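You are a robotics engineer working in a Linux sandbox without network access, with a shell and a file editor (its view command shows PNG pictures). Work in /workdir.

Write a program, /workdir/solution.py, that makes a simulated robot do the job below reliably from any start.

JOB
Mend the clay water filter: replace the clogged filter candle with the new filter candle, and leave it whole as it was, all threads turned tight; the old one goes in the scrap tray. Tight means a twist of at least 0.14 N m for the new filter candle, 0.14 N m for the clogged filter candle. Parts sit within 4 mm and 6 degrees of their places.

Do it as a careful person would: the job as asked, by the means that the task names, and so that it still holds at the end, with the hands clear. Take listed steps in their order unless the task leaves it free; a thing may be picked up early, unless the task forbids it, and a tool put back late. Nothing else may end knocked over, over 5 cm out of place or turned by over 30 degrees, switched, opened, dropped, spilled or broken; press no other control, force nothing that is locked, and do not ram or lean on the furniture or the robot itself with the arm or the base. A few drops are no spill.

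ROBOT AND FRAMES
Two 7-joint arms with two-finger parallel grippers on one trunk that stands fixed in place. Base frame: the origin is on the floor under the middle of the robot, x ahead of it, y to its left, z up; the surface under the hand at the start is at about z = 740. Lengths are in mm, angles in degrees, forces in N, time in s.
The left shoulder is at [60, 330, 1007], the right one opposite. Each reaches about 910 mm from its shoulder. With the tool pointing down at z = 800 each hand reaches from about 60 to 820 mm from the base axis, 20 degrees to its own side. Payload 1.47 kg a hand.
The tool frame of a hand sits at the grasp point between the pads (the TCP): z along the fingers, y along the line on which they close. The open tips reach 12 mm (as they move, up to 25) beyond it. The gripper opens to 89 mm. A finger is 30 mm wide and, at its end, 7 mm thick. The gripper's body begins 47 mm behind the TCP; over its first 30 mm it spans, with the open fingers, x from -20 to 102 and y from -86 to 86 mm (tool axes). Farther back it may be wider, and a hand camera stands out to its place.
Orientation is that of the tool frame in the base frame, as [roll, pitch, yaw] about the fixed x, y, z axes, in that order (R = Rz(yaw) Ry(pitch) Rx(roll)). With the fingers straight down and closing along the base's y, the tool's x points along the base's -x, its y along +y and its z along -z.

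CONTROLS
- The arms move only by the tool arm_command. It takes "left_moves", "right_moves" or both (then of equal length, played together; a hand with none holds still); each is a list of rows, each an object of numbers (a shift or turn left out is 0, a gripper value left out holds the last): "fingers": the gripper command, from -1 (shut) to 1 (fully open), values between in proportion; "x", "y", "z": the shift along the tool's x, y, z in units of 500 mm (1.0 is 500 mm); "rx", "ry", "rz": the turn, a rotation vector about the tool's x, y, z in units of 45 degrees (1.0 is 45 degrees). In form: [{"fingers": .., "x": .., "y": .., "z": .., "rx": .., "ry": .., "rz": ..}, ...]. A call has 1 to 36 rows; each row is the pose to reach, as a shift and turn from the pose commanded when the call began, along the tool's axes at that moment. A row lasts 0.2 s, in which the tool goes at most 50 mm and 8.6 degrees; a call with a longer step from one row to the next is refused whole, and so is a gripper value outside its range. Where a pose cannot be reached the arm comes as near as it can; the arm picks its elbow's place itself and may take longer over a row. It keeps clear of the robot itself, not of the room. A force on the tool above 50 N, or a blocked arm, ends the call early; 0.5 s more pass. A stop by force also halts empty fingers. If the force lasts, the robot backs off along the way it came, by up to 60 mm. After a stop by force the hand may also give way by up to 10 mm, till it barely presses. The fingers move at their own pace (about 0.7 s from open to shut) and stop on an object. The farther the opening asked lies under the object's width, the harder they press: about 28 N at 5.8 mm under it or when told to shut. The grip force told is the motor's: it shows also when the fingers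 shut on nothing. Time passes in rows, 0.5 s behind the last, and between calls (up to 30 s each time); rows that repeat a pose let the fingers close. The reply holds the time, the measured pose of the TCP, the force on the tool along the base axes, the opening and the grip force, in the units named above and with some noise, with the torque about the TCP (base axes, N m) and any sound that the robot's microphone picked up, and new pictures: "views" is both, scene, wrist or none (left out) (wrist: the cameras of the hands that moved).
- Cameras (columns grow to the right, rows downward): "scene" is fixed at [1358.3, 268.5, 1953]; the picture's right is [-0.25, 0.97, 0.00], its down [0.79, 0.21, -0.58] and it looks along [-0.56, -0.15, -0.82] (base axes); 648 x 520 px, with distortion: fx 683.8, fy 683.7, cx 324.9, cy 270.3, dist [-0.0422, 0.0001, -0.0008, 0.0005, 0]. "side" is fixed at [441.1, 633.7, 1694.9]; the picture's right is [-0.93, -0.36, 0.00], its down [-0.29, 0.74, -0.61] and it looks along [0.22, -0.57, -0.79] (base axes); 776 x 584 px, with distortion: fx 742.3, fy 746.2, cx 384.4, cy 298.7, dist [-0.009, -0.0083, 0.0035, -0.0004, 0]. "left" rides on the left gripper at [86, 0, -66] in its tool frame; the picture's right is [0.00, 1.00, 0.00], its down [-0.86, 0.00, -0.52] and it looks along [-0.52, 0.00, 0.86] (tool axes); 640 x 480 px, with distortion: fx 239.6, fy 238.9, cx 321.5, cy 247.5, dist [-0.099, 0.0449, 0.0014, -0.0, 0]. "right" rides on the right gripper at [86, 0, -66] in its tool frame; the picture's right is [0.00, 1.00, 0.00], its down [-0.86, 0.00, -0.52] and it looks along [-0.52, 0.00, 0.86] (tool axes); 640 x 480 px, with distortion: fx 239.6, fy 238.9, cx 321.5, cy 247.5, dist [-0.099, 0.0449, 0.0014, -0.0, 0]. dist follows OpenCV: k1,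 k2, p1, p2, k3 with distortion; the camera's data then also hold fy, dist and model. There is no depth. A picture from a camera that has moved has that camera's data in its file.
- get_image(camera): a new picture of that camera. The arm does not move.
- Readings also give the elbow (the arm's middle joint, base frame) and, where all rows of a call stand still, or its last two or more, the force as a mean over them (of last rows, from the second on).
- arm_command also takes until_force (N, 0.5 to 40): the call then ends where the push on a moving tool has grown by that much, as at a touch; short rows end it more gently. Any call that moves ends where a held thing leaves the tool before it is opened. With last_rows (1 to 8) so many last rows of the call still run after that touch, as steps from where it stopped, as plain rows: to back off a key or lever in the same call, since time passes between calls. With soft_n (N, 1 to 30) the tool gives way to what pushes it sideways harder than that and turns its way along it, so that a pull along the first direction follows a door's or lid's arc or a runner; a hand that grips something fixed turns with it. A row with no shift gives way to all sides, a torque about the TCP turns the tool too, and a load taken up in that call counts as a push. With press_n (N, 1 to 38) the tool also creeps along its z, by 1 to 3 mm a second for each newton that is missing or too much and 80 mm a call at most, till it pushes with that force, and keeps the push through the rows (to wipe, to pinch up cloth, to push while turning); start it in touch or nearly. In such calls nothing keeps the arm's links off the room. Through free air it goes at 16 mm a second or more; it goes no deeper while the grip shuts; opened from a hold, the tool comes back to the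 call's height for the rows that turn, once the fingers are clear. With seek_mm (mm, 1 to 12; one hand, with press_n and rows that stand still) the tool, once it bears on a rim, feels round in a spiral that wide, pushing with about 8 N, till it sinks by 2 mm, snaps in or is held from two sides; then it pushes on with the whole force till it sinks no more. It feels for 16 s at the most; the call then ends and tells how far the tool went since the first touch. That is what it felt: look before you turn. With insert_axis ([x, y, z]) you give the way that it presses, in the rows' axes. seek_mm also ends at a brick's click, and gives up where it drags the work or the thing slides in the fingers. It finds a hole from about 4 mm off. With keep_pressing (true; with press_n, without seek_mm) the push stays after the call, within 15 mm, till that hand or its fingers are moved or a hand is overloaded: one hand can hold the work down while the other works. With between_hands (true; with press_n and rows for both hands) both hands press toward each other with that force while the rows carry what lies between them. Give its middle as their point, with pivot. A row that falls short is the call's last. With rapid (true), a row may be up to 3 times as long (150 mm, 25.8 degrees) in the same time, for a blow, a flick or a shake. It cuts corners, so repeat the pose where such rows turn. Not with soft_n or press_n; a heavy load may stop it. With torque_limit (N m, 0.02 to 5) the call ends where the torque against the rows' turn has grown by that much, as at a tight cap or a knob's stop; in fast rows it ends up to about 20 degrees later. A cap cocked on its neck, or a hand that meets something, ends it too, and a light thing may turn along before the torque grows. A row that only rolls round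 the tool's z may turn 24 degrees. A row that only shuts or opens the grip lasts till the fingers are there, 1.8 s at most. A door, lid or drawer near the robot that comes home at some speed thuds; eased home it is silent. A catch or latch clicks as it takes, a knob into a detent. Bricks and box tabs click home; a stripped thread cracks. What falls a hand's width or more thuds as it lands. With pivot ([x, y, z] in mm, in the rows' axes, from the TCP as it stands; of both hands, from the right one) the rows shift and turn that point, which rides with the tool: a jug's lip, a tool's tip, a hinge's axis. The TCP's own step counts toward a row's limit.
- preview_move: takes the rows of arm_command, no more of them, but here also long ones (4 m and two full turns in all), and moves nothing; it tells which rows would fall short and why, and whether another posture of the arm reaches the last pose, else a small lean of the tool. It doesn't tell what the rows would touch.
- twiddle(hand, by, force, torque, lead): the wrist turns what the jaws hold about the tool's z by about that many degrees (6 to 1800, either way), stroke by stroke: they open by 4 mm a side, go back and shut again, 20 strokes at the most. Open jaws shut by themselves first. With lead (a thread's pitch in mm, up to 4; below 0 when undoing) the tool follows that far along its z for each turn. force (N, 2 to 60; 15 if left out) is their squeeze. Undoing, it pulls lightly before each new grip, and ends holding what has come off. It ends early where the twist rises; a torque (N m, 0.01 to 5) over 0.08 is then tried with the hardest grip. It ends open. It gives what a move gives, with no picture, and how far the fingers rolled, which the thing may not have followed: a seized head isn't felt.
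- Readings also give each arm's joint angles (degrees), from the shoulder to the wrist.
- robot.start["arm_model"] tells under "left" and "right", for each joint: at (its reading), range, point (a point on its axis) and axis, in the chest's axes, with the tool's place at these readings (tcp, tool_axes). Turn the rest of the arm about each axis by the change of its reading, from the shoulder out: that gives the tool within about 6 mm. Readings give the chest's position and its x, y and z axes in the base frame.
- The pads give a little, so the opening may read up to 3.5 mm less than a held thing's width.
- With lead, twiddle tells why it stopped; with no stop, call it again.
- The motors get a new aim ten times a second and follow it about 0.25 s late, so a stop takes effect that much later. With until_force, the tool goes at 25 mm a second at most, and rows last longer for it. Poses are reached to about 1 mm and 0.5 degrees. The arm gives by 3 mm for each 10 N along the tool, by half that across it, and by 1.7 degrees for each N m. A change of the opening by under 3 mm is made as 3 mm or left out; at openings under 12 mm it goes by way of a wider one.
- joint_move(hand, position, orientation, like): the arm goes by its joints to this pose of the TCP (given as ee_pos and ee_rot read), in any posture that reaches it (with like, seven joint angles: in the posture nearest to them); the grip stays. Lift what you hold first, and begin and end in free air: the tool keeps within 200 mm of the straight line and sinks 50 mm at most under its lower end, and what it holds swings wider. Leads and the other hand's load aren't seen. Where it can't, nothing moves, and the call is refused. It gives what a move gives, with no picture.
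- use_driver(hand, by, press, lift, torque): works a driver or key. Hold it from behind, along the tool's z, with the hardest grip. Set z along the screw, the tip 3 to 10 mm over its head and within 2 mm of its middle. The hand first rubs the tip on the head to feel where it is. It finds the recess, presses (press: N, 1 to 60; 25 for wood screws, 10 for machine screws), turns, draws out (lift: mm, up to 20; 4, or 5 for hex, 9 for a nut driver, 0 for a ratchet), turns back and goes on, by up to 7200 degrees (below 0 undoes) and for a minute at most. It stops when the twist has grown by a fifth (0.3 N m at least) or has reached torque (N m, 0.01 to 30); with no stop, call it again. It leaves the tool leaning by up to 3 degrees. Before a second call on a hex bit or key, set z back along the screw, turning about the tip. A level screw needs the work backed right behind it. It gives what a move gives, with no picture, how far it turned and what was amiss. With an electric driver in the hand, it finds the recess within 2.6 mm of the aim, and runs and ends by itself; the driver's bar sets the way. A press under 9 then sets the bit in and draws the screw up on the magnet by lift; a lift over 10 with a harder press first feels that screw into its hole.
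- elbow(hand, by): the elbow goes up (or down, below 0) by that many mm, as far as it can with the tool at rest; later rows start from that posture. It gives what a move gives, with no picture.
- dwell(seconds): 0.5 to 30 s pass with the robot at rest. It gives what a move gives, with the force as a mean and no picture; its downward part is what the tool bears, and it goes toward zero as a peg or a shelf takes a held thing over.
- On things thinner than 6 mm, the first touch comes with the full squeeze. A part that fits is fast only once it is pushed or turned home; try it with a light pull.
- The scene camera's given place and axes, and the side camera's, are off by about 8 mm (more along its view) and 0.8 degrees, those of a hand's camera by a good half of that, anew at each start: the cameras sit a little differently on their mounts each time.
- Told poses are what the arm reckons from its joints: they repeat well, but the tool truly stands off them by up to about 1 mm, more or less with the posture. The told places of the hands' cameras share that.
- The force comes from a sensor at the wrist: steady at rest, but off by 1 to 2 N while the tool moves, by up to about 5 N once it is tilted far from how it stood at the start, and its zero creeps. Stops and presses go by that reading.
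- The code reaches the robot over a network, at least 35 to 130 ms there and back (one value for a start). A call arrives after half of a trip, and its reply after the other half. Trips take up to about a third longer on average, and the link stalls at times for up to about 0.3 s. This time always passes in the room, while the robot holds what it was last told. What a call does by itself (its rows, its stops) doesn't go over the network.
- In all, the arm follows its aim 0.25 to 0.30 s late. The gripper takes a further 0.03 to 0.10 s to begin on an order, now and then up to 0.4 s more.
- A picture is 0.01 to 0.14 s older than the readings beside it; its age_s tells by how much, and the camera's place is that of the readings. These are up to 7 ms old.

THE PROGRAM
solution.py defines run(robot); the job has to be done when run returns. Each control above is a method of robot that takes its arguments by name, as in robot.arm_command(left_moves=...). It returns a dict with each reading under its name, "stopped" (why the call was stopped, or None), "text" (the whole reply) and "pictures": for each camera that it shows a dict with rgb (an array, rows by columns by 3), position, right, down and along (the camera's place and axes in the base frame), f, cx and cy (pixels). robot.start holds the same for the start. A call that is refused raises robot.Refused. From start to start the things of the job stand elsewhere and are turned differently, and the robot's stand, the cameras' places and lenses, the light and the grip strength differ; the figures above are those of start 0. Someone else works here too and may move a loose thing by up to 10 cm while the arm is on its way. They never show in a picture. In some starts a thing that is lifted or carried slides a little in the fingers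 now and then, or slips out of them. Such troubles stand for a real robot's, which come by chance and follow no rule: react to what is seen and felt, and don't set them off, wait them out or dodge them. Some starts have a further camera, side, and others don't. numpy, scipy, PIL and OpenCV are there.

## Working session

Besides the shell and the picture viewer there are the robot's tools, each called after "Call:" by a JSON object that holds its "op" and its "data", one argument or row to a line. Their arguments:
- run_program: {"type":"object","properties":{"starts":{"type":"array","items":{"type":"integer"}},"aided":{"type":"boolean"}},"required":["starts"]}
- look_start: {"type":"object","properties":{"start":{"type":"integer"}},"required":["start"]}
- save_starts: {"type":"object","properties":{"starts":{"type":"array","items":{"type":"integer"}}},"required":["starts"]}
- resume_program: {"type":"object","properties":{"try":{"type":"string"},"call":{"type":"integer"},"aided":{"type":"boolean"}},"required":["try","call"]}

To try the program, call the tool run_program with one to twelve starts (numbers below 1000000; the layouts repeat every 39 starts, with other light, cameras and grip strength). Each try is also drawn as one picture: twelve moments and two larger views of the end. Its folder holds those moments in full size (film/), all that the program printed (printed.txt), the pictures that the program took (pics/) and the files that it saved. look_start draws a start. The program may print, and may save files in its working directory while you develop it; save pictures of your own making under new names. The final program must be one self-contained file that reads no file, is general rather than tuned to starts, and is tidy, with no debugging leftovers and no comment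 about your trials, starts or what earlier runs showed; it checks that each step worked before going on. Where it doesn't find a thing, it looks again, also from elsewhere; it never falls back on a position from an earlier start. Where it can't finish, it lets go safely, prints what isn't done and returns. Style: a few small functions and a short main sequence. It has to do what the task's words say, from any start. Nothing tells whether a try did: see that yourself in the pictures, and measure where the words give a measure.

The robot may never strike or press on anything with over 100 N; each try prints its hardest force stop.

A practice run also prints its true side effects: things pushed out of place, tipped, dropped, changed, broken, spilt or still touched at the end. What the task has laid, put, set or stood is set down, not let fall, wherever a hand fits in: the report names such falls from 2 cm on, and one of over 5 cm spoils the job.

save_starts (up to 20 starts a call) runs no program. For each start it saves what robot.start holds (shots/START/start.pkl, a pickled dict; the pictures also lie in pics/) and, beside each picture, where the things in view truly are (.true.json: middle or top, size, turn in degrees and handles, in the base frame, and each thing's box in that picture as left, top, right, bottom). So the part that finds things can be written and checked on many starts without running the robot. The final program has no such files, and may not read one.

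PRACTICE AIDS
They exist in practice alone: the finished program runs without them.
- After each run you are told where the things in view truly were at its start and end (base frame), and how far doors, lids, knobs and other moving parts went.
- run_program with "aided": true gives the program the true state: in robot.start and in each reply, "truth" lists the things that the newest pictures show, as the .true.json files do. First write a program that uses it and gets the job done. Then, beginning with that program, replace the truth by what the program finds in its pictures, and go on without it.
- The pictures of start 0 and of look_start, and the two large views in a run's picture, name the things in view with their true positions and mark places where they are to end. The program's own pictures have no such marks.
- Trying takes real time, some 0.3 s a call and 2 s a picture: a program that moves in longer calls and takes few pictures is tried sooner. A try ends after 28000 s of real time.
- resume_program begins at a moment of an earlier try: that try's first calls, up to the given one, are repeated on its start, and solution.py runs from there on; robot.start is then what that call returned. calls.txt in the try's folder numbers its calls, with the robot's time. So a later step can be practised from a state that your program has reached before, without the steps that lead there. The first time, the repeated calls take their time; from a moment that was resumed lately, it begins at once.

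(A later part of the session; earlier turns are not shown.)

```bash
cd /workdir/dev; cat p1_vision.py
```

```text
"""Replace the filter candle of a clay water filter.

Lengths are in mm, angles in degrees, forces in N. A pose is a 4 x 4 matrix in the base frame.
"""
from contextlib import suppress
from itertools import product

import numpy as np
from scipy.ndimage import distance_transform_edt, gaussian_filter1d, map_coordinates, median_filter
from scipy.spatial.transform import Rotation

TABLE = 740.0
BENCH = np.stack(np.meshgrid(np.arange(250.0, 950, 10), np.arange(-750.0, 800, 10), [TABLE], indexing="ij"), -1)[:, :, 0]
TRAY_FLOOR, BLOCK_TOP, CANDLE_SEAT, SIEVE_SEAT, LID_SEAT = 4, 18, 32, 121, 128  # heights above the bench
THREAD = 9  # how far a candle sinks as it is screwed in
TIGHT = 0.2  # N m
STROKE = 300  # the turn that the wrist makes in one grip
OPEN, CANDLE_GAP = 89.0, 66.0  # openings of the fingers
SLANTS = {90: 0, 20: 0, 10: 3, 45: 4, 70: 5, 110: 5, 135: 12, 0: 12, 160: 15, 180: 15, -20: 15}  # see slant: costs
SAG = 10  # extra room for a load, which may slide in the fingers
REACH = 640  # from the shoulder to the wrist, with the arm almost stretched


# ---------------------------------------------------------------- geometry

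def pose(place=(0, 0, 0), axes=np.eye(3)):
    result = np.eye(4)
    result[:3, :3], result[:3, 3] = axes, place
    return result


def turn(axes, *angles):
    """Rotation about the moving axes that are named, one after the other."""
    return Rotation.from_euler(axes.upper(), angles if len(angles) > 1 else angles[0], degrees=True).as_matrix()


def apply(frame, points):
    return np.asarray(points, float) @ frame[:3, :3].T + frame[:3, 3]


def nudge(frame, step):
    """The frame shifted along and turned about its own axes by six numbers."""
    return frame @ pose(step[:3], Rotation.from_rotvec(step[3:], degrees=True).as_matrix())


def raised(frame, height):
    return pose((0, 0, height)) @ frame


def backed(tool, distance):
    return tool @ pose((0, 0, -distance))


def down(yaw, tilt=0.0):
    """The axes of a hand that points down with its camera toward yaw; tilt swings the fingers that way."""
    return turn("zxy", yaw, 180, tilt)


def offset(start, goal):
    """The six numbers that nudge start to goal."""
    change = inverse(start) @ goal
    return np.concatenate([change[:3, 3], Rotation.from_matrix(change[:3, :3]).as_rotvec(degrees=True)])


def glide(start, goal, pace=40.0, spin=0.0):
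    """Evenly spaced poses from start to goal, which turn by spin about the vertical on the way."""
    shift, rest = (goal - start)[:3, 3], offset(pose(axes=turn("z", spin)) @ start, goal) * (0, 0, 0, 1, 1, 1)
    count = int(max(length(shift) / pace, np.hypot(spin, length(rest)) / 7.5)) + 1
    return [pose(start[:3, 3] + share * shift, turn("z", share * spin) @ nudge(start, share * rest)[:3, :3])
            for share in np.linspace(0, 1, count + 1)[1:]]


def heading(vector):
    return float(np.degrees(np.arctan2(vector[1], vector[0])))


def wrap(angle):
    return (angle + 180) % 360 - 180


def length(vector):
    return np.linalg.norm(vector, axis=-1)


inverse = np.linalg.inv


# ---------------------------------------------------------------- pictures

class Shot:
    """A picture, the pose of its camera, and the hand that may hide a part of it."""

    def __init__(self, picture, camera=None, tool=None, gap=0.0, load=None):
        self.picture, self.tool, self.gap, self.load = picture, tool, gap, load
        axes = np.column_stack([picture[key] for key in ("right", "down", "along")])
        self.camera = pose(picture["position"], axes) if camera is None else camera
        rgb = np.asarray(picture["rgb"], np.float32) + 4
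        red, green, blue = np.moveaxis(np.log(rgb), 2, 0)
        r, b = red - green, blue - green
        self.channels = {  # each rises by about 1 from the bench's wood to the thing
            "clay": (rgb[..., 0] - rgb[..., 1]) / 40,
            "green": (rgb[..., 1] - rgb[..., [0, 2]].max(-1)) / 45,
            "blue": (b - r) / 0.8, "unblue": (r - b) / 0.8,
            "white": rgb[..., 2] / 80,
            "ochre": (-b - 1.2 * abs(r - 0.3)) / 0.5 * np.minimum(rgb[..., 0] / 75, 1),
            "pine": (green - 2 * b - 1.5 * abs(r - 0.1)) / 0.4,
            "dark": -rgb.mean(axis=2) / 80,
            "r": r, "b": b, "light": green}

    def pixels(self, points):
        local = apply(inverse(self.camera), points)
        depth = np.maximum(local[..., 2], 1.0)
        x, y = np.clip(local[..., 0] / depth, -3, 3), np.clip(local[..., 1] / depth, -3, 3)
        k1, k2, p1, p2, k3 = self.picture.get("dist", np.zeros(5))
        rr = x * x + y * y
        scale = 1 + rr * (k1 + rr * (k2 + rr * k3))
        u = x * scale + 2 * p1 * x * y + p2 * (rr + 2 * x * x)
        v = y * scale + p1 * (rr + 2 * y * y) + 2 * p2 * x * y
        f = self.picture["f"]
        return np.stack([self.picture["cx"] + f * u, self.picture["cy"] + self.picture.get("fy", f) * v], -1)

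    def shows(self, points):
        """Which points are in the picture and not behind the camera's own gripper or its load."""
        rows, columns = self.channels["r"].shape
        pixels = self.pixels(points)
        seen = ((pixels > 3) & (pixels < [columns - 4, rows - 4])).all(-1)
        if self.tool is not None:
            eye = apply(inverse(self.tool), self.camera[:3, 3])
            rays = apply(inverse(self.tool), points) - eye
            for x in (-16, 0, 16):
                share = (x - eye[0]) / np.minimum(rays[..., 0], -1e-6)
                y, z = abs(eye[1] + share * rays[..., 1]), eye[2] + share * rays[..., 2]
                finger = (z < tip_reach(self.gap) + 2) & (y > self.gap / 2 - 2) & (y < self.gap / 2 + 12 + np.maximum(-15 - z, 0) * 2)
                seen &= ~((share < 1) & (finger | (z < -40)))
            for distance in range(60, 200, 20) if self.load else ():
                seen &= self.load.distance(apply(self.tool, eye + rays * (distance / length(rays))[..., None])) > 2
        return seen

    def sample(self, channel, pixels):
        return map_coordinates(self.channels[channel], [pixels[..., 1], pixels[..., 0]], order=1, mode="nearest")

    def plan(self, channel, xs, ys, z):
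        """The channel on a level grid at height z, NaN where that is hidden."""
        points = np.stack(np.broadcast_arrays(xs[:, None], ys[None, :], z), -1)
        return np.where(self.shows(points), self.sample(channel, self.pixels(points)), np.nan)


def tip_reach(gap):
    """How far the finger tips reach beyond the TCP at this opening."""
    return 25.0 - 13.5 * (gap / 89.0) ** 2.4


# ---------------------------------------------------------------- outlines
# An outline function takes the eye's place in the thing's own frame and lists its edges:
# (a chain of points, a point on the side where the channel is higher, the channel).

def arc(radius, z, middle=0.0, half=180.0, count=48):
    angles = np.radians(np.linspace(middle - half, middle + half, count + 1))
    return np.column_stack([radius * np.cos(angles), radius * np.sin(angles), np.full(count + 1, z)])


def line(start, end, count):
    return np.linspace(start, end, count + 1)


def box_edges(half_x, half_y, corner, z, channel):
    sides = [line((s * half_x, corner - half_y, z), (s * half_x, half_y - corner, z), 8) for s in (-1, 1)]
    sides += [line((corner - half_x, s * half_y, z), (half_x - corner, s * half_y, z), 8) for s in (-1, 1)]
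    return [(side, (0, 0, z), channel) for side in sides]


def end_arc(eye, radius, z, near, count):
    """The part of a cylinder's end circle that faces the eye (near) or faces away from it."""
    half = np.degrees(np.arccos(min(radius / max(length(eye[:2]), 1e-6), 1)))
    if near:
        return arc(radius, z, heading(eye), max(half - 12, 10), count)
    return arc(radius, z, heading(eye) + 180, 168 - half, count)


def cylinder_edges(eye, radius, low, high, top, channel, count):
    """Both flanks of a cylinder from low to high, and the rim (radius, z) of its upper end."""
    half = np.degrees(np.arccos(min(radius / max(length(eye[:2]), 1e-6), 1)))
    inner = (0, 0, (low + high) / 2)
    flanks = zip(arc(radius, low, heading(eye), half, 1), arc(radius, high, heading(eye), half, 1))
    return [(line(a, b, count), inner, channel) for a, b in flanks] + [
        (end_arc(eye, *top, eye[2] < top[1], count), (0, 0, low), channel)]


def candle_outline(eye, channel="white"):
    """Origin under the middle of the blue base, z up along the body."""
    return cylinder_edges(eye, 25, 16, 76, (23.4, 83), channel, 10) + [
        (end_arc(eye, 25 if eye[2] > 10 else 27, 10, True, 8), (0, 0, 60), "unblue"),
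        (end_arc(eye, 27, 0, eye[2] > 0, 8), (0, 0, 60), "blue")]


def old_candle_outline(eye):
    return candle_outline(eye, "ochre")


def lid_outline(eye):
    return [(arc(104.5, 12.3), (0, 0, 12), "clay")]


def jar_outline(eye):
    return [(arc(102.4, 136), (0, 0, 136), "clay")]


def filter_outline(eye):
    """The closed filter as seen aslant from afar."""
    return cylinder_edges(eye, 103, 60, 140, (104, 144), "clay", 16) + [(end_arc(eye, 90, 28, True, 16), (0, 0, 100), "clay")]


def sieve_outline(eye):
    return [(arc(73.5, 4), (0, 0, 4), "white")] + cylinder_edges(eye, 12, 24, 32, (11.5, 34.5), "dark", 4)


def block_outline(eye):
    return box_edges(40, 40, 2, 18, "pine") + [(arc(7.5, 18, count=12), (0, 0, 18), "dark")]


def tray_outline(eye):
    rim, foot = box_edges(80, 60, 15, 28, "green"), box_edges(80, 60, 15, 1, "green")
    facing = eye[0] < -80, eye[0] > 80, eye[1] < -60, eye[1] > 60
    return [low if near else high for high, low, near in zip(rim, foot, facing)]


FINGER_EDGES = [((-14.6, 44.7, 6.6), (-14.7, 44.7, -20.5), 14), ((-11.6, 44.7, 10.5), (12.4, 44.7, 10.7), 10),
                ((15.3, 47.2, 10.2), (15.3, 50.9, 10.3), 4), ((15.9, 51.7, 6.9), (15.9, 51.7, -2.2), 6),
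                ((8.2, 58.3, -3.0), (8.5, 58.2, -23.1), 12), ((8.4, 68.0, -38.3), (8.5, 74.9, -45.6), 10)]
CAMERA_PLACE = np.array([86.0, 0, -66.0])


def fingers_outline(eye):
    """The open fingers in the tool's axes, with the origin at the hand camera."""
    return [(line(a, b, count) * (1, side, 1) - CAMERA_PLACE,
             ((5, side * 48, -12) if a[2] > -30 else (5, side * 60, -40)) - CAMERA_PLACE, "dark")
            for side in (-1, 1) for a, b, count in FINGER_EDGES]


# ---------------------------------------------------------------- finding things

def trace(outline, frame, shot, reach):
    """The outline's visible points, each with the pixel, normal and strength of the edge near it, and a weight."""
    steps = np.arange(-reach - 2, reach + 2.1, 0.5)
    found = []
    for chain, inner, channel in outline(apply(inverse(frame), shot.camera[:3, 3])):
        points = (chain[1:] + chain[:-1]) / 2
        points *= np.where(np.ptp(length(chain[:, :2])) < 1e-6, [length(chain[0, :2]) / length(points[0, :2])] * 2 + [1], 1)
        middle = shot.pixels(apply(frame, points))
        normal = np.diff(shot.pixels(apply(frame, chain)), axis=0)[:, ::-1] * (1, -1)
        span = np.maximum(length(normal), 1e-9)
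        normal /= span[:, None]
        normal *= np.sign(((middle - shot.pixels(apply(frame, inner))) * normal).sum(1))[:, None]
        profile = shot.sample(channel, middle[:, None] + steps[:, None] * normal[:, None])
        fall = -gaussian_filter1d(profile, 2.0, order=1, mode="nearest") * 7
        peak = 4 + np.argmax((fall * (1 - 0.4 * (steps / reach) ** 2))[:, 4:-4], axis=1)
        before, at, after = (fall[np.arange(len(peak)), peak + k] for k in (-1, 0, 1))
        offset = steps[peak] + np.clip(0.25 * (after - before) / np.maximum(2 * at - before - after, 1e-6), -0.5, 0.5)
        marks = np.column_stack([points, middle + offset[:, None] * normal, normal, at, np.minimum(span / 8, 1)])
        found.append(marks[shot.shows(apply(frame, points))])
    return np.vstack(found)


def fit(outline, guess, shot, slack, about=None, reach=8):
    """Pull the outline onto the picture's edges; slack tells how far it may shift and turn in the frame about.

    Returns the pose and the share of the visible outline that lies on a clear edge.
    """
    def moved(step):
        return nudge(about, step * slack) @ inverse(about) @ guess

    def errors(step):
        return ((shot.pixels(apply(moved(step), marks[:, :3])) - marks[:, 3:5]) * marks[:, 5:7]).sum(1)

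    about = pose(guess[:3, 3]) if about is None else about
    slack, step = np.array(slack, float), np.zeros(6)
    for width in np.geomspace(reach, 2.5, 5):
        marks = trace(outline, moved(step), shot, width)
        weights = marks[:, 8] / max(marks[:, 8].mean(), 1e-9) if len(marks) else marks[:, 8]
        clear = (marks[:, 7] > 0.25) * weights
        for _ in range(4):
            error = errors(step)
            slope = np.column_stack([(errors(step + 0.01 * unit) - error) / 0.01 for unit in np.eye(6)])
            weighted = slope.T * clear / (1 + (error / (0.3 * width)) ** 2) ** 2 * (2.5 / width) ** 2
            step -= np.linalg.solve(weighted @ slope + np.eye(6), weighted @ error + step)
    tolerance = np.maximum(1.3, 0.7 * shot.picture["f"] / length(apply(moved(step), marks[:, :3]) - shot.camera[:3, 3]))
    return moved(step), (clear * (abs(errors(step)) < tolerance)).sum() / max(len(clear), 30)


def search(outline, frames, shot, half, count=4, cell=3.0):
    """The likeliest poses among these frames, shifted over the bench by up to half (in x, in y)."""
    size = np.round(np.array(half) / cell).astype(int)
    margin = int(125 / cell)
    xs, ys = (frames[0][i, 3] + cell * np.arange(-size[i] - margin, size[i] + margin + 1) for i in (0, 1))
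    plans, scores = {}, []

    def view(channel, point):
        key = channel, 3.0 * round(point[2] / 3)
        if key not in plans:
            plans[key] = shot.plan(channel, xs, ys, key[1])
        i, j = margin + np.round((point[:2] - frames[0][:2, 3]) / cell).astype(int)
        return plans[key][i:i + 2 * size[0] + 1, j:j + 2 * size[1] + 1]

    for frame in frames:
        votes = []
        for chain, inner, channel in outline(apply(inverse(frame), shot.camera[:3, 3])):
            for point in chain[1::2]:
                inward = (inner - point) * 5 / length(inner - point)
                votes.append(view(channel, apply(frame, point + inward)) - view(channel, apply(frame, point - inward)))
        scores.append(np.nan_to_num(np.clip(votes, -0.5, 0.8), nan=0.1).mean(0))
    scores, best = np.array(scores), []
    for _ in range(count):
        k, i, j = np.unravel_index(np.argmax(scores), scores.shape)
        best.append(pose([*(np.array([i, j]) - size) * cell, 0]) @ frames[k])
        scores[:, max(i - 4, 0):i + 5, max(j - 4, 0):j + 5] = -1
    return best


def likeliest(outline, frames, shot, shifts):
    """Each frame moved by the shift at which the picture steps most clearly across the outline, the clearest first."""
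    rated = []
    for frame in frames:
        votes = []
        for chain, inner, channel in outline(apply(inverse(frame), shot.camera[:3, 3])):
            for point in chain[1::2]:
                inward = (inner - point) * 4 / length(inner - point)
                inside, outside = (shot.pixels(apply(frame, point + side * inward) + shifts) for side in (1, -1))
                votes.append(shot.sample(channel, inside) - shot.sample(channel, outside))
        scores = np.clip(votes, -0.5, 0.6).mean(0)
        rated.append((scores.max(), pose(shifts[np.argmax(scores)]) @ frame))
    return [frame for _, frame in sorted(rated, key=lambda pair: -pair[0])]


def bare_wood(shots, sample):
    """Which places of the grid BENCH are on the bench and look like the wood in most of the sample."""
    plans = [np.stack([shot.plan(key, BENCH[:, 0, 0], BENCH[0, :, 1], TABLE) for key in ("r", "b", "light")], -1) for shot in shots]
    unlike = np.fmin(*[(abs(plan - np.nanmedian(plan[sample], axis=0)) / (0.055, 0.09, 0.6)).max(-1) for plan in plans])
    return (unlike < 1.7) & np.outer((unlike < 1).sum(1) > 30, (unlike < 1).sum(0) > 12)


def mistaken(outline, frame, shot):
    """The jar's rim has the lid's outline, but no clay across it, and the two candles differ only in colour."""
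    def colour(channel, points):
        return np.median(shot.sample(channel, shot.pixels(apply(frame, points))))

    if outline is lid_outline:
        return colour("clay", arc(55, 15)) < 0.6 * colour("clay", arc(99, 15))
    stain = colour("unblue", line((0, 0, 27), (0, 0, 72), 8))
    return outline is candle_outline and stain > 0.5 or outline is old_candle_outline and stain < 0.7


def camera_mount(picture, tool):
    """The hand camera's true pose in the tool frame, from where the open fingers show in its picture."""
    shot, told = Shot(picture), tool @ pose(CAMERA_PLACE)
    guess, = likeliest(fingers_outline, [told], shot, np.array(list(product(np.arange(-18, 19, 1.5), repeat=3))))
    seen, share = fit(fingers_outline, guess, shot, (4, 4, 4, 0.3, 0.3, 0.3), reach=6)
    return inverse(tool) @ (told @ inverse(seen) if share > 0.5 else np.eye(4)) @ shot.camera
```

```bash
cd /workdir/dev; cat p2_motion.py
```

```text
# ---------------------------------------------------------------- the things on the bench

class Setback(Exception):
    """A step did not work out."""


class Thing:
    """A thing's looks, its bulk (a box with round corners), how it can lie, and where it was last seen.

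    rests are its usual poses on the bench, first the one in the filter; falls are sets of poses after a drop.
    width is that of the place where it is gripped; hollow is (wall, floor, how much its foot narrows) for a vessel.
    """

    def __init__(self, name, outline, half, corner, heights, rests, falls=(), width=0.0, hollow=None):
        self.name, self.outline, self.rests, self.falls, self.width = name, outline, rests, falls, width
        self.half, self.corner, self.heights, self.hollow = np.array(half, float), corner, heights, hollow
        self.ends, self.pose = np.outer(heights, (0, 0, 1)), None

    @property
    def middle(self):
        return apply(self.pose, self.ends.mean(0))

    @property
    def tilt(self):
        return np.degrees(np.arccos(np.clip(self.pose[2, 2], -1, 1)))

    @property
    def seated(self):
        return abs(self.pose[2, 3] - TABLE - self.rests[0][2, 3]) < 3 and self.tilt < 3

    def distance(self, points, open_top=False):
        """How far the points are from the thing, below 0 within it. Without open_top, a vessel counts as full."""
        local = apply(inverse(self.pose), points)
        beside = abs(local[..., :2]) - self.half + self.corner
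        beside = length(np.maximum(beside, 0)) + np.minimum(beside.max(-1), 0) - self.corner
        beyond = np.maximum(self.heights[0] - local[..., 2], local[..., 2] - self.heights[1])
        if open_top and self.hollow:
            wall, floor, taper = self.hollow
            beside += taper * np.clip(1 - local[..., 2] / 60, 0, 1) ** 2
            return np.minimum(corner_distance(abs(beside + wall / 2) - wall / 2, beyond), corner_distance(beside, local[..., 2] - floor))
        return corner_distance(beside, beyond)

    def rate(self, guess, shot, askew, others):
        """Fit the outline from this guess, keeping its height and tilt unless askew. Gives the pose and its rating."""
        yaw = 0.01 if self.corner == self.half[0] and guess[2, 2] > 0.99 else 10
        found, share = fit(self.outline, guess, shot, (10, 10, 8, 5, 5, yaw) if askew else (10, 10, 0.5, 0.3, 0.3, yaw))
        core = apply(found, np.vstack([arc(self.corner - 8, 10), line((0, 0, 10), self.ends[1], 4)]))
        free = np.min([core[:, 2] - TABLE] + [other.distance(core, True) for other in others])
        sunk = free < -5 and (askew or found[2, 3] < TABLE + 30)
        return found, 0 if sunk or mistaken(self.outline, found, shot) else share - 0.15 * askew

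    def spot(self, shot, others=(), around=None, half=(130, 130)):
        """Update the pose from this picture, searching if the thing has moved or fallen. Tells whether it shows."""
        def best():
            return max(fits, key=lambda result: result[1], default=(None, 0))

        place, fits = pose((*(self.middle if around is None else around)[:2], TABLE)), []
        rests, *falls = ([place @ frame for frame in frames] for frames in (self.rests, *self.falls))
        if self.pose is not None and around is None:
            nearest = min(rests, key=lambda rest: length(apply(rest - self.pose, self.ends)).sum())
            fits.append(self.rate(nearest if falls else self.pose, shot, False, others))
            if self.tilt > 8:  # a slanted circle fits in two ways; the one that also fits from elsewhere is right
                fits.append(self.rate(self.pose, shot, True, others))
        if best()[1] < 0.7:
            fits += [self.rate(guess, shot, False, others) for guess in search(self.outline, rests, shot, half)]
        if best()[1] < 0.7 and falls:
            guesses = [best()[0]] + [guess for frames in falls for guess in search(self.outline, frames, shot, half)]
            fits += [self.rate(guess, shot, True, others) for guess in [self.pose] * (self.pose is not None) + guesses]
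        if best()[1] > 0.5:
            self.pose = best()[0]
        return best()[1] > 0.5


def corner_distance(beside, beyond):
    return np.hypot(np.maximum(beside, 0), np.maximum(beyond, 0)) + np.minimum(np.maximum(beside, beyond), 0)


def level_rests(heights, yaws=(0,)):
    return [pose((0, 0, height), turn("z", yaw)) for height in heights for yaw in yaws]


def disc(name, outline, radius, height, seat, width):
    """The lid or the sieve. Dropped, it may lean on something with its edge on the bench, or lie askew on the jar."""
    aside = [(0.93 * radius * np.sin(np.radians(tilt)), tilt) for tilt in range(12, 75, 12)]
    on_jar = [(seat + 14, 0), *product((seat - 14, seat, seat + 14), (12, 24, 36))]
    falls = [[pose((0, 0, z), turn("zyz", yaw, tilt, -yaw)) for z, tilt in leans for yaw in range(0, 360, 15 if tilt > 30 else 30)]
             for leans in (aside, on_jar)]
    return Thing(name, outline, (radius, radius), radius, (0, height), level_rests((seat, 0)), falls, width)


def candle(name, outline):
    """A candle stands in the jar or in the block, or lies. Dropped, it may lie or lean in the tray or in the jar."""
    def lying(floor, slope):
        lift = 26.2 * np.cos(np.radians(slope)) + 37 * abs(np.sin(np.radians(slope)))
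        return [pose((0, 0, floor + lift), turn("zy", yaw, 91.4 - slope)) @ pose((0, 0, -37)) for yaw in range(0, 360, 15)]

    falls = [[frame for slope in (-20, 0, 20, 45, 70) for frame in lying(floor, slope)] for floor in (TRAY_FLOOR, CANDLE_SEAT)]
    return Thing(name, outline, (27, 27), 27, (-12, 86), level_rests((CANDLE_SEAT, BLOCK_TOP)) + lying(0, 0), falls, 49.5)


# ---------------------------------------------------------------- the hands

def hand_spheres(gap):
    """The hand's bulk as spheres (x, y, z, radius) in the tool frame."""
    y, z = gap / 2, tip_reach(gap)
    half = [(x, y + 3.5, z - back, 3.5) for x in (-11.5, 0, 11.5) for back in (3.5, 15, 30)]
    half += [(0, y + 7, z - 20, 7), (0, y + 7, z - 33, 8), (0, y + 14, z - 50, 14), (0, y + 26, -60, 17),
             (0, 25, -77, 30), (-42, 10, -84, 17), (-42, 10, -105, 17), (92, 6, -79, 26), (55, 0, -95, 20),
             (0, 0, -100, 40), (0, 0, -145, 48), (0, 0, -195, 50), (0, 0, -250, 58)]
    return np.vstack([half, np.array(half) * (1, -1, 1, 1)])


class Hand:
    """One arm with its gripper and camera. things are what it has to keep clear of."""

    def __init__(self, robot, side, readings, things):
        self.robot, self.side, self.readings, self.things = robot, side, readings, things
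        self.sign = 1 if side == "left" else -1
        self.shoulder = np.add(readings["chest position"], readings["arm_model"][side]["point"][0])
        self.home = self.shoulder + (290, 0, 50)
        self.mount = camera_mount(readings["pictures"][side], self.tool)
        self.posture = {"orientation": self.read("ee_rot").tolist(), "like": self.read("joint angles").tolist()}
        self.held = self.in_hand = None

    def read(self, name):
        return np.array(self.readings[f"{self.side}_{name}"], float)

    @property
    def tool(self):
        return pose(self.read("ee_pos"), turn("zyx", *self.read("ee_rot")[::-1]))

    @property
    def gap(self):
        return float(self.read("finger_gap"))

    @property
    def flipped(self):
        """Whether the wrist is bent the wrong way round for a hand that points down."""
        return self.read("joint angles")[5] < 0 and self.tool[2, 2] < -0.99

    def look(self):
        picture = self.robot.get_image(camera=self.side)["pictures"][self.side]
        return Shot(picture, self.tool @ self.mount, self.tool, self.gap, self.held)

    def bearing(self, point):
        return heading(point - self.shoulder)

    def stretch(self, tool, shift=0.0):
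        """The distance from the shoulder to the wrist at this tool pose."""
        flange = apply(tool, (0, 0, -247)) + shift - self.shoulder
        return np.hypot(flange @ tool[:3, 2], length(flange @ tool[:3, :2]) - 76)

    def within_reach(self, tool):
        while self.stretch(tool) > REACH:
            tool = pose(turn("z", self.bearing(tool[:3, 3])) @ (-2, 0, 0)) @ tool
        return tool

    def clearance(self, tools, gap, working_on=None):
        """How near the hand and its load come to the bench or to a thing at these poses.

        The thing that it is working on does not count, and for that work it may reach into a vessel.
        """
        spheres = hand_spheres(gap)
        if any((tool[:3, 2] @ turn("z", self.bearing(tool[:3, 3])))[0] > 0.45 for tool in tools):
            spheres = np.vstack([spheres, (-76, -35, -247, 48), (-76, 35, -247, 48)])  # the wrist hangs under the hand
        if self.held and not working_on:
            rims = np.vstack([arc(self.held.corner, z, count=16) for z in self.held.heights])
            spheres = np.vstack([spheres, np.column_stack([apply(self.in_hand, rims), np.full(len(rims), SAG)])])
        points = np.array([apply(tool, spheres[:, :3]) for tool in tools])
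        gaps = [thing.distance(points, bool(working_on)) for thing in self.things
                if thing.pose is not None and thing not in (self.held, working_on)]
        return (np.min([points[..., 2] - TABLE] + gaps, axis=0) - spheres[:, 3]).min()

    def rows(self, steps):
        return {f"{self.side}_moves": [dict(zip(("x", "y", "z", "rx", "ry", "rz"), map(float, step)))
                                       for step in np.divide(steps, (500, 500, 500, 45, 45, 45))]}

    def play(self, steps, gap=None, **options):
        """One call of the arm: steps are offsets from the pose that it was last told. Tells why it stopped, if so."""
        moves = self.rows(steps)
        if gap is not None:
            moves[f"{self.side}_moves"][0]["fingers"] = gap / OPEN * 2 - 1
        try:
            self.readings.update(self.robot.arm_command(**moves, **options))
        except self.robot.Refused as refusal:
            raise Setback(f"a move was refused ({refusal})") from None
        if self.held:
            self.held.pose = self.tool @ self.in_hand
            if self.gap < self.held.width - 12:
                lost, self.held = self.held, None
                raise Setback(f"the {lost.name} slipped out of the fingers")
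        return self.readings["stopped"]

    def set_gap(self, gap):
        if abs(gap - self.gap) > 3:
            self.play([np.zeros(6)], gap)

    def follow(self, path, gap=None, **options):
        """Go along the poses. Tells whether a touch ended that early."""
        path = [self.within_reach(tool) for tool in path]
        for first in range(0, len(path), 22):
            part = path[first:first + 22] + path[-1:] * (first + 22 >= len(path))
            stopped = self.play([offset(self.tool, tool) for tool in part], gap, **options)
            if stopped and options:
                return True
            if stopped or length(offset(self.tool, part[-1])) > 16:
                raise Setback(f"the {self.side} hand could not get where it should")
        return False

    def move(self, goal, pace=30.0, **options):
        return self.follow(glide(self.tool, goal, pace), **options)

    def route(self, goal, gap):
        """Up, across as low as the things allow and gently with a load, and down, turning as the wrist permits."""
        start, twist = self.tool, self.sign * self.read("joint angles")[6]
        bearings = [self.bearing(tool[:3, 3]) for tool in (start, goal)]
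        swings = [heading(tool[:3, 1]) + 90 - bearing for tool, bearing in zip((start, goal), bearings)]
        spin = bearings[1] + wrap(swings[1]) - bearings[0] - twist - wrap(swings[0] - twist)
        for height in max(start[2, 3], goal[2, 3]) + np.arange(0, 330, 15):
            lifted, hover = (raised(tool, height - tool[2, 3]) for tool in (start, goal))
            across = [self.within_reach(tool) for tool in glide(lifted, hover, 14 if self.held else 40, spin)]
            if self.clearance([lifted] + across, max(gap, self.gap)) > 15:
                return glide(start, lifted) + across + glide(hover, goal)
        raise Setback("there is no free way for the hand")

    def travel(self, goal, gap=None):
        if self.flipped and not self.held:
            self.unflip()
        self.follow(self.route(goal, gap or self.gap), gap)

    def unflip(self):
        """Draw back into free air, and take up the posture of the start again."""
        with suppress(Setback):
            self.move(pose(self.home, self.tool[:3, :3]))
        with suppress(self.robot.Refused):
            self.readings.update(self.robot.joint_move(hand=self.side, position=self.home.tolist(), **self.posture))

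    def reaches(self, goal):
        """Whether the arm can follow its route to this pose."""
        steps = np.array([offset(self.tool, tool) for tool in self.route(goal, self.gap)])
        for step, before in zip(steps[1:, 3:], steps[:, 3:]):
            if length(step - before) > 180:
                step *= 1 - 360 / length(step)
        reply = self.robot.preview_move(**self.rows(steps[::-1][::len(steps) // 36 + 1][::-1]))
        return self.stretch(goal) < REACH and not any("fall short" in key for key in reply)

    def clear_above(self, tool, gap):
        """The pose, raised as far as it takes to be well clear of everything."""
        while self.clearance([self.within_reach(tool)], gap) < 16:
            tool = raised(tool, 5)
        return tool

    def rest(self):
        self.travel(pose(self.home, down(0)), None if self.held else OPEN)

    def take(self, thing, grip, gap):
        """Close in on the grip along the fingers, and shut them on the thing."""
        self.set_gap(gap)
        self.travel(backed(grip, 35))
        for _ in range(2):
            if self.move(grip, 6, until_force=6) and length(offset(self.tool, grip)[:3]) > 3:
                raise Setback(f"the fingers met something on their way to the {thing.name}")
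            if length(offset(self.tool, grip)[:3]) < 1:
                break
        self.free_force = self.read("wrist_force")
        self.shut_on(thing)
        self.in_hand = pose(offset(self.tool, grip)[:3] * (1, 0, 1)) @ inverse(grip) @ thing.pose

    def shut_on(self, thing):
        self.in_hand = inverse(self.tool) @ thing.pose
        self.set_gap(0)
        if abs(self.gap - thing.width) > 4:
            raise Setback(f"the fingers missed the {thing.name}")
        self.held = thing

    def lift(self, jar):
        """Raise the load a little, drawing it out from under the jar's belly if it lies there."""
        away = (self.held.middle - jar.middle) * (1, 1, 0)
        under = np.clip(jar.corner + self.held.corner + 3 - length(away), 0, 25) * (length(away) > jar.corner)
        if self.move(pose(turn("z", heading(away)) @ (under, 0, 25)) @ self.tool, 5, until_force=11):
            caught = self.held
            self.release()
            raise Setback(f"the {caught.name} is caught on something")
        self.check_hold()

    def check_hold(self):
        """See how the held thing sits between the fingers now; it may have slid and tipped."""
        def settle(guess):
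            return fit(outline, guess, shot, (4, 0.7, 4, 3 if knob else 0.3, 2, 0.3), self.tool, 12)

        shot, outline = self.look(), self.held.outline
        shot.load, knob = None, self.held.width < 40  # a knob can rock sideways as well
        fits = [settle(self.tool @ self.in_hand)]
        if fits[0][1] < 0.75:
            slides = np.array(list(product(range(-10, 11, 2), [0], range(-10, 31, 2)))) @ self.tool[:3, :3].T
            tipped = [nudge(self.tool, (0, 0, 0, roll, pitch, 0)) @ self.in_hand
                      for pitch in range(-24, 25, 4) for roll in (np.arange(-8, 9, 4) if knob else [0])]
            fits += [settle(guess) for guess in likeliest(outline, tipped, shot, slides)[:8]]
        found, share = max(fits, key=lambda result: result[1] + 0.15 * (result is fits[0]))
        if share > 0.45:
            self.held.pose, self.in_hand = found, inverse(self.tool) @ found

    def touch_down(self, goal):
        """Sink to the pose that goal() gives for the present hold, until the load bears. Tells how far above it."""
        self.move(raised(goal(), self.tool[2, 3] - goal()[2, 3]))
        if not self.move(raised(goal(), -10), 2.5, until_force=3.5):
            raise Setback(f"the {self.held.name} found nothing to stand on")
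        if self.tool[2, 3] - goal()[2, 3] > 5:
            self.check_hold()
        return self.tool[2, 3] - goal()[2, 3]

    def set_down(self, goal, gap=OPEN):
        """Carry the load to goal(), feel round if it bears too early, and let go."""
        self.travel(self.clear_above(raised(goal(), 25), self.gap))
        self.check_hold()
        for hop in hops(2.2):
            short = self.touch_down(lambda: hop @ goal())
            if short < 5.5:
                return self.release(gap)
            if short > 18:
                break
            self.move(raised(self.tool, 5))
        raise Setback(f"the {self.held.name} met something before it was down")

    def release(self, gap=OPEN):
        self.held = None
        self.set_gap(gap)
        self.move(backed(self.tool, 55))


def hops(step):
    """Small shifts to feel round with: none, then two rings."""
    return [pose(point) for point in ((0, 0, 0), *arc(step, 0, count=6)[1:], *arc(2 * step, 0, count=12)[1:])]
```

```bash
cd /workdir/dev; cat p3_job.py
```

```text
# ---------------------------------------------------------------- threads

def twist(hand, angle, pace, **options):
    """Roll the hand about its fingers' axis; above 0 screws in. Tells how far it went."""
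    before = heading(hand.tool[:3, 0])
    angles = np.linspace(0, angle, int(abs(angle) / pace) + 2)[1:]
    joint = hand.read("joint angles")[6]
    hand.play([(0, 0, 0, 0, 0, a) for a in [*angles, angle]], **options)
    rough = hand.sign * (joint - hand.read("joint angles")[6])
    return rough + wrap(before - heading(hand.tool[:3, 0]) - rough)


def load(hand):
    """The force on the hand, less what its sensor read before it took hold."""
    return hand.read("wrist_force") - hand.free_force


def ease(hand, rise=0.0):
    """Give way to the sideways load, which would drag the jar along, and rise by so much."""
    step = hand.tool[:3, :3].T @ (*np.clip(0.15 * load(hand)[:2], -1.5, 1.5), rise)
    hand.play([(*step, 0, 0, 0)] * 2)


def thread_holds(hand):
    """Pull lightly on the held candle, until it either resists or comes up."""
    height = hand.tool[2, 3]
    for _ in range(15):
        ease(hand, 1.2 + max(0.3 * load(hand)[2], 0))
        if load(hand)[2] < -4:
            break
        if hand.tool[2, 3] > height + 3.5:
            return False
    return True


def grip_anew(hand, angle):
    """Open, roll back by the angle, and shut on the candle again."""
    thing, hand.held = hand.held, None
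    hand.set_gap(CANDLE_GAP)
    twist(hand, angle, 23)
    hand.free_force = hand.read("wrist_force")
    hand.shut_on(thing)
    ease(hand)


def unscrew(hand):
    for stroke in range(7):
        if not thread_holds(hand):
            return
        if stroke:
            grip_anew(hand, STROKE)
        loosened = 0 if stroke else twist(hand, -40, 5, press_n=8)
        twist(hand, -STROKE - loosened, 20, press_n=3)
    hand.release(CANDLE_GAP)
    raise Setback("the candle does not come off its thread")


def tighten(hand):
    """Turn the engaged candle in, in small steps once it bears, until it is tight. Tells how far that was."""
    turned, left, snug, bearing = 0.0, 0.0, 0.0, False
    while turned < 1500 and snug < 45:
        if left < 10:
            grip_anew(hand, left - STROKE)
            left = STROKE
        step = twist(hand, 3, 1.6, press_n=10) if bearing else twist(hand, left, 10, press_n=5, torque_limit=0.08)
        turned, left, snug = turned + step, left - step, snug + step * bearing
        torque = hand.read("moment")[2]
        if bearing and torque >= TIGHT:
            return turned
        bearing = torque > 0.08 or bool(hand.readings["stopped"])
    hand.release(CANDLE_GAP)
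    raise Setback("the candle does not get tight")


# ---------------------------------------------------------------- the job

class Job:
    def __init__(self, robot):
        self.jar = Thing("jar", jar_outline, (104, 104), 104, (0, 136), level_rests([0]), hollow=(19, CANDLE_SEAT, 28))
        self.lid = disc("lid", lid_outline, 104, 70, LID_SEAT, 35.5)
        self.sieve = disc("sieve", sieve_outline, 90, 35, SIEVE_SEAT, 23.7)
        self.block = Thing("block", block_outline, (40, 40), 0, (0, BLOCK_TOP), level_rests([0], range(0, 90, 15)))
        self.tray = Thing("tray", tray_outline, (80, 60), 12, (0, 28), level_rests([0], range(0, 180, 15)), hollow=(6, TRAY_FLOOR, 0))
        self.old, self.new = candle("clogged candle", old_candle_outline), candle("new candle", candle_outline)
        self.things = [self.jar, self.lid, self.sieve, self.block, self.tray, self.old, self.new]
        readings = dict(robot.start)
        self.left, self.right = (Hand(robot, side, readings, self.things) for side in ("left", "right"))
        self.bare = None

    # -- looking

    def survey(self):
        """Find everything roughly, and map the bare wood of the bench."""
        shots = [self.right.look(), self.left.look()]
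        whole = Thing("filter", filter_outline, (104, 104), 104, (0, 198), level_rests([0]))
        for thing, hand in ((whole, self.right), (self.tray, self.left), (self.block, self.right), (self.new, self.right)):
            if not any(thing.spot(shot, (), hand.shoulder + (520, -150 * hand.sign, 0), (240, 330)) for shot in shots[::-hand.sign]):
                self.look_around(self.use(hand), thing)
        for thing in (self.jar, self.old, self.sieve, self.lid):
            thing.pose = pose((*whole.middle[:2], TABLE)) @ thing.rests[0]
        self.bare = bare_wood(shots, whole.distance(BENCH) < 220)

    def sight(self, hand, thing, *where):
        """Look for the thing from here. If it sits in the filter, that also tells where the parts with it are."""
        known = [other for other in self.things if other.pose is not None and other is not hand.held]
        stack = [part for part in known if self.jar in known and part.seated and length((part.middle - self.jar.middle)[:2]) < 20]
        seen = thing.spot(hand.look(), [self.jar] * (self.jar in known and thing is not self.jar), *where)
        for part in stack if thing in stack and thing.seated else ():
            part.pose = pose((thing.middle - part.middle) * (1, 1, 0)) @ part.pose
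        return seen

    def look_around(self, hand, thing):
        for reach, bearing in ((520, 15), (600, -20), (660, 30), (420, 45)):
            yaw = -hand.sign * bearing
            hand.travel(pose(hand.shoulder + turn("z", yaw) @ (reach, 0, 40), down(yaw, 25)))
            if self.sight(hand, thing, hand.tool[:3, 3], (300, 330)):
                return
        raise Setback(f"the {thing.name} is nowhere to be seen")

    def visit(self, hand, thing, viewpoint):
        """Look at the thing from the pose that viewpoint() gives, until it is seen to stay where it was."""
        for _ in range(4):
            before = thing.pose
            hand.travel(hand.clear_above(viewpoint(), hand.gap if hand.held else OPEN), None if hand.held else OPEN)
            if not self.sight(hand, thing):
                self.look_around(hand, thing)
            elif length(apply(thing.pose - before, thing.ends)).max() < 25:
                return
        raise Setback(f"the {thing.name} does not stay in sight")

    def overlook(self, hand, thing):
        self.visit(hand, thing, lambda: above(hand, thing))

    # -- choosing

    def use(self, hand):
        """The hand, once the other one is out of its way."""
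        other = self.right if hand is self.left else self.left
        if length(other.tool[:3, 3] - other.home) > 30:
            other.rest()
        return hand

    def handier(self, *things):
        return self.use(min((self.left, self.right), key=lambda hand: max(
            length((thing.middle - hand.shoulder)[:2]) for thing in things)))

    def free_places(self, hand, thing, radius):
        """Places beside the filter for a disc of this radius, best first, and what speaks against each."""
        bare = 10 * distance_transform_edt(np.pad(median_filter(self.bare, 5), 1))[1:-1, 1:-1] - 5
        room = np.min([other.distance(BENCH + (0, 0, 10)) for other in self.things if other is not thing], axis=0)
        lean = -hand.in_hand[0, 2] if hand.held in (self.lid, self.sieve) else 0
        tool = pose((0, 0, 130), down(hand.bearing(self.jar.middle), np.degrees(np.arcsin(lean))))
        cost = length((BENCH - self.jar.middle - (50, 250 * hand.sign, 0)) * (1, 0.5, 0))
        lacks = radius + 28 - room, 10 * (radius + 10 - room), radius + 20 - bare, hand.stretch(tool, BENCH) - REACH + 10
        cost += (np.maximum(lacks, 0) ** 2).sum(0)
        best = np.argsort(cost, axis=None)[:1200]
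        return BENCH.reshape(-1, 3)[best], cost.ravel()[best]

    def put_aside(self, hand):
        """Set the hand's load down on a free place; the lid leaves room for the sieve."""
        thing = hand.held
        places, costs = self.free_places(hand, thing, max(thing.corner, 60))
        if thing is self.lid:
            others, further = self.free_places(hand, self.sieve, self.sieve.corner)
            overlap = np.maximum(thing.corner + self.sieve.corner + 28 - length(places[:, None] - others), 0)
            costs = costs + np.min(further + overlap ** 2, axis=1)
        place = places[np.argmin(costs)]
        try:
            if thing in (self.lid, self.sieve):
                self.level_down(place)
            else:
                self.lay_candle(hand, place, heading(place - self.jar.middle) + 90)
        finally:
            if hand.held:
                self.bare &= length(BENCH - place) > 60

    def choose(self, hand, thing, options, gap):
        """The key of the cheapest option (cost, tool pose, key) at which the hand is clear, and that the arm reaches."""
        rated = [(cost + abs(hand.stretch(tool) - 470) / 20 - min(room, 25), tool, key) for cost, tool, key in options
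                 if (room := hand.clearance([tool, backed(tool, 55)], gap, thing)) > 3]
        for _, tool, key in sorted(rated, key=lambda option: option[0])[:12]:
            if hand.reaches(raised(tool, 25)):
                return key
        raise Setback(f"the hand has no room to handle the {thing.name}")

    # -- lid and sieve

    def knob_grip(self, part):
        """A grip on the knob, leaning no more than the reach to it and to the jar asks; failing that, any that fits."""
        def grip(swing, tilt):
            tips = (45 if part is self.lid else 6.5) + 15 * np.sin(np.radians(tilt))
            return backed(part.pose @ pose((0, 0, tips), down(yaw + swing, tilt)), tip_reach(part.width))

        hand, yaw = self.left, self.left.bearing(self.jar.middle)
        knobs = [apply(frame, (0, 0, part.heights[1] + 45)) for frame in (part.pose, self.jar.pose @ part.rests[0])]
        lean = next((t for t in range(0, 36, 2) if max(hand.stretch(pose(knob, down(yaw, t))) for knob in knobs) < REACH - 15), 36)
        if part.tilt < 8 and hand.clearance([grip(0, lean)], part.width + 30, part) > 6:
            return grip(0, lean)
        grips = [(abs(swing) / 15 + 10 * (tilt < lean), grip(swing, tilt))
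                 for swing in range(-165, 181, 15) for tilt in {0, lean, max(lean, 20)}]
        return self.choose(hand, part, [(cost + 20 * tool[2, 2], tool, tool) for cost, tool in grips], part.width + 30)

    def fetch(self, part):
        """Take the lid or the sieve by its knob."""
        self.inspect(part)
        self.left.take(part, self.knob_grip(part), part.width + 30)
        self.left.lift(self.jar)

    def inspect(self, part):
        """Look at the lid or the sieve from just before its grip; at a fallen one, first from above."""
        hand = self.use(self.left)
        self.visit(hand, part, lambda: backed(self.knob_grip(part), 55) if part.tilt < 8 else above(hand, part))
        if part.tilt >= 8:
            self.visit(hand, part, lambda: backed(self.knob_grip(part), 55))

    def level_down(self, place):
        """Set the held lid or sieve down level."""
        def goal():
            tool = inverse(hand.in_hand)
            return pose(place, turn("z", hand.bearing(self.jar.middle) - 90 - heading(tool[:3, 1]))) @ tool

        hand = self.left
        if hand.stretch(raised(goal(), 10)) > REACH:
            raise Setback(f"the place for the {hand.held.name} is out of reach with this grip")
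        hand.set_down(goal)

    def take_off(self, part):
        self.fetch(part)
        self.put_aside(self.left)
        self.inspect(part)
        if part.pose[2, 3] > TABLE + 20:
            raise Setback(f"the {part.name} is not on the bench")

    def put_back(self, part):
        self.overlook(self.use(self.left), self.jar)
        seat = apply(self.jar.pose, part.rests[0][:3, 3])
        self.fetch(part)
        self.level_down(seat)
        self.inspect(part)
        if not part.seated or length(part.pose[:3, 3] - seat) > 3.5:
            raise Setback(f"the {part.name} does not sit in its place")

    # -- candles

    def in_thread(self, thing):
        return thing.tilt < 8 and length(thing.pose[:3, 3] - apply(self.jar.pose, (0, 0, CANDLE_SEAT))) < 15

    def candle_grip(self, hand, thing):
        """The best grip on a candle as it stands or lies; in its thread, with the wrist ready to unscrew it."""
        bearing, axis = hand.bearing(thing.middle), thing.pose[:3, 2]
        if self.in_thread(thing):
            return thing.pose @ pose((0, 0, 72), down(bearing - STROKE / 2 - heading(thing.pose[:3, 0])))
        frame = pose(thing.pose[:3, 3], turn("zyz", heading(axis), thing.tilt, (bearing - heading(axis)) * (thing.tilt < 8)))
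        options = []
        for (angle, cost), spin in product(SLANTS.items(), range(0, 360, 10)):
            axes = down(spin, 90 - angle)
            turned = frame[:3, :3] @ axes
            cost += np.degrees(np.arccos(np.clip(-turned[2, 2], -1, 1))) / 10 + abs(wrap(heading(turned[:, 0]) - bearing)) / 300
            for along, short in product((58, 48, 37, 25), (5, 10, 15)) if turned[2, 2] < -0.65 else ():
                grip = backed(frame @ pose((0, 0, along + 9 * axes[2, 2] ** 4), axes), short)
                options.append((cost + short / 3 + (58 - along) ** 2 / 100, grip))
        best, least = None, np.inf
        for cost, grip in sorted(options, key=lambda option: option[0]):
            if cost < least and hand.stretch(raised(grip, 30)) < REACH:
                way = [grip, backed(grip, 35), raised(backed(grip, 35), 40)]
                room = min(hand.clearance(way, CANDLE_GAP, thing), hand.clearance([grip], thing.width, thing))
                if room > 0.5 and (cost := cost + 6 * max(4 - room, 0)) < least:
                    best, least = grip, cost
        if best is None:
            raise Setback(f"there is no room to grip the {thing.name}")
        return best

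    def pick_candle(self, hand, thing):
        def viewpoint():
            loose_in_jar = self.jar.distance(thing.middle) < 0 and not self.in_thread(thing)
            return above(hand, self.jar) if loose_in_jar else raised(self.candle_grip(hand, thing), 60)

        self.visit(hand, thing, viewpoint)
        threaded = self.in_thread(thing)
        hand.take(thing, self.candle_grip(hand, thing), CANDLE_GAP)
        if threaded:
            unscrew(hand)
        hand.lift(self.jar)

    def lay_candle(self, hand, place, direction):
        """Lay the held candle down at the place, roughly along the direction, as level as the hand can get it."""
        def goal(yaw, angle):
            lift = 27 * abs(np.cos(np.radians(angle))) + 37 * np.sin(np.radians(angle))
            return holding(hand, yaw, angle, 37, place + (0, 0, lift))

        def cost(yaw, angle):
            return 2 * min(angle, 180 - angle) + max(abs(wrap(2 * (yaw - direction))) / 2 - 40, 0)

        ways = product(range(0, 360, 15), [a for s in (0, 10, 15, 20, 25, 30) for a in (s, 180 - s) if abs(a - slant(hand)) < 90])
        way = self.choose(hand, hand.held, [(cost(*way), goal(*way), way) for way in ways], CANDLE_GAP)
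        hand.set_down(lambda: goal(*way), CANDLE_GAP)

    def stand_in_block(self, hand):
        """Turn the held candle upright low over a free place, far from the bench's edge, and stand it in the block."""
        def upright(place):
            easy = hand.bearing(place) - 60 * hand.sign
            yaw = self.choose(hand, hand.held, [(abs(wrap(yaw - easy)) / 10, holding(hand, yaw, 90, -12, place), yaw)
                                                for yaw in range(0, 360, 10)], OPEN)
            return lambda: holding(hand, yaw, 90, -12, place)

        free = self.free_places(hand, hand.held, 60)[0][0] + (0, 0, 26)
        hand.travel(hand.clear_above(pose(free, down(hand.bearing(free))), hand.gap))
        hand.travel(hand.clear_above(upright(free)(), hand.gap))
        hand.set_down(upright(apply(self.block.pose, (0, 0, BLOCK_TOP - 10))))

    def carry_inland(self, hand):
        """Carry the load low along the jar, so that it is not raised close to the bench's edge."""
        start = hand.clear_above(hand.tool, hand.gap)
        for shift in np.arange(self.jar.middle[0] + 30 - start[0, 3], 40, -15):
            way = glide(start, pose((shift, 0, 0)) @ start, 14)
            if hand.stretch(raised(way[-1], 120)) < REACH and hand.clearance(way, hand.gap) > 10:
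                return hand.follow(glide(hand.tool, start) + way)

    def screw_in(self, hand):
        def goal():
            stud = self.jar.pose[:3, 3] + (0, 0, CANDLE_SEAT + THREAD - 12)
            return holding(hand, hand.bearing(stud) + STROKE / 2, 90, -12, stud)

        hand.travel(hand.clear_above(goal(), hand.gap))
        if hand.move(raised(goal(), 20), 10, until_force=6):
            raise Setback("something is in the way in the jar")
        hand.check_hold()
        for hop in hops(3.5)[:7]:
            hand.free_force = hand.read("wrist_force") + (0, 0, 1.7)
            hand.touch_down(lambda: hop @ goal())
            turned = twist(hand, STROKE, 15, press_n=5, torque_limit=0.15)
            if thread_holds(hand):
                return turned + tighten(hand)
            hand.move(raised(hand.tool, 5))
            twist(hand, -turned, 23)
        raise Setback("the candle's thread does not catch")

    def scrap_old(self):
        hand = self.handier(self.old)
        if not self.in_thread(self.old):
            self.overlook(hand, self.tray)
        self.pick_candle(hand, self.old)
        if in_line(hand):  # held any other way, the candle hides the tray
            self.overlook(hand, self.tray)
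        self.lay_candle(hand, apply(self.tray.pose, (0, 0, TRAY_FLOOR)), heading(self.tray.pose[:3, 0]))
        self.overlook(hand, self.old)
        self.sight(hand, self.tray)
        if self.tray.distance(self.old.middle - (0, 0, 22)) > 0:
            raise Setback("the clogged candle is not in the tray")

    def fit_new(self):
        for _ in range(5):
            hand = self.handier(self.new, self.jar if self.new.tilt < 35 else self.block)
            if self.new.tilt >= 35:
                self.overlook(hand, self.block)
            self.overlook(hand, self.new)
            self.pick_candle(hand, self.new)
            if in_line(hand):
                self.carry_inland(hand)
                self.overlook(hand, self.jar)
                hand.check_hold()
            if in_line(hand):
                break
            self.stand_in_block(hand) if 5 < slant(hand) < 140 else self.put_aside(hand)
        else:
            raise Setback("the new candle does not stay upright")
        turned = self.screw_in(hand)
        hand.release(CANDLE_GAP)
        if turned < 720:
            raise Setback("the new candle binds before it is home")

    def let_go(self):
        """Put down what the hands hold, on a free place or else right below, and open them."""
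        for hand in (self.left, self.right):
            for _ in range(3):
                with suppress(Setback):
                    if hand.held:
                        self.put_aside(hand)
            if hand.held:
                hand.move(raised(hand.tool, TABLE - hand.tool[2, 3]), 5, until_force=3.5)
                hand.release()
            hand.set_gap(max(hand.gap, CANDLE_GAP))


def slant(hand):
    """The held candle's angle in the hand: 90 along the fingers, 0 across them with its top toward the camera."""
    return (heading(hand.in_hand[[0, 2], 2] * (1, -1)) + 90) % 360 - 90


def in_line(hand):
    """Whether the held candle would turn about its own axis as the hand rolls."""
    return abs(slant(hand) - 90) < 5 and abs(apply(hand.in_hand, (0, 0, 72))[0]) < 5


def above(hand, thing):
    return pose(thing.middle + (0, 0, 130), down(hand.bearing(thing.middle)))


def holding(hand, yaw, angle, along, place):
    """The tool pose that raises the held candle's axis to this angle, with a point along it at the place."""
    axes = down(yaw, angle - slant(hand))
    return pose(place - axes @ apply(hand.in_hand, (0, 0, along)), axes)


def attempt(job, step, *arguments):
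    """Do a step, beginning it anew after a setback. Tells whether it was done."""
    for _ in range(6):
        try:
            step(*arguments)
            return True
        except Setback as setback:
            print(f"Setback: {setback}.")
        with suppress(Setback):
            job.let_go()
    return False


def run(robot):
    job = Job(robot)
    steps = [("find the things", job.survey),
             ("take off the lid", job.take_off, job.lid),
             ("take out the sieve", job.take_off, job.sieve),
             ("scrap the clogged candle", job.scrap_old),
             ("screw in the new candle", job.fit_new),
             ("put back the sieve", job.put_back, job.sieve),
             ("put back the lid", job.put_back, job.lid)]
    while steps and attempt(job, *steps[0][1:]):
        steps.pop(0)
    for hand in (job.left, job.right):
        attempt(job, hand.rest)
    print("Not done: " + ", ".join(step[0] for step in steps) + "." if steps else "The filter is mended.")
```

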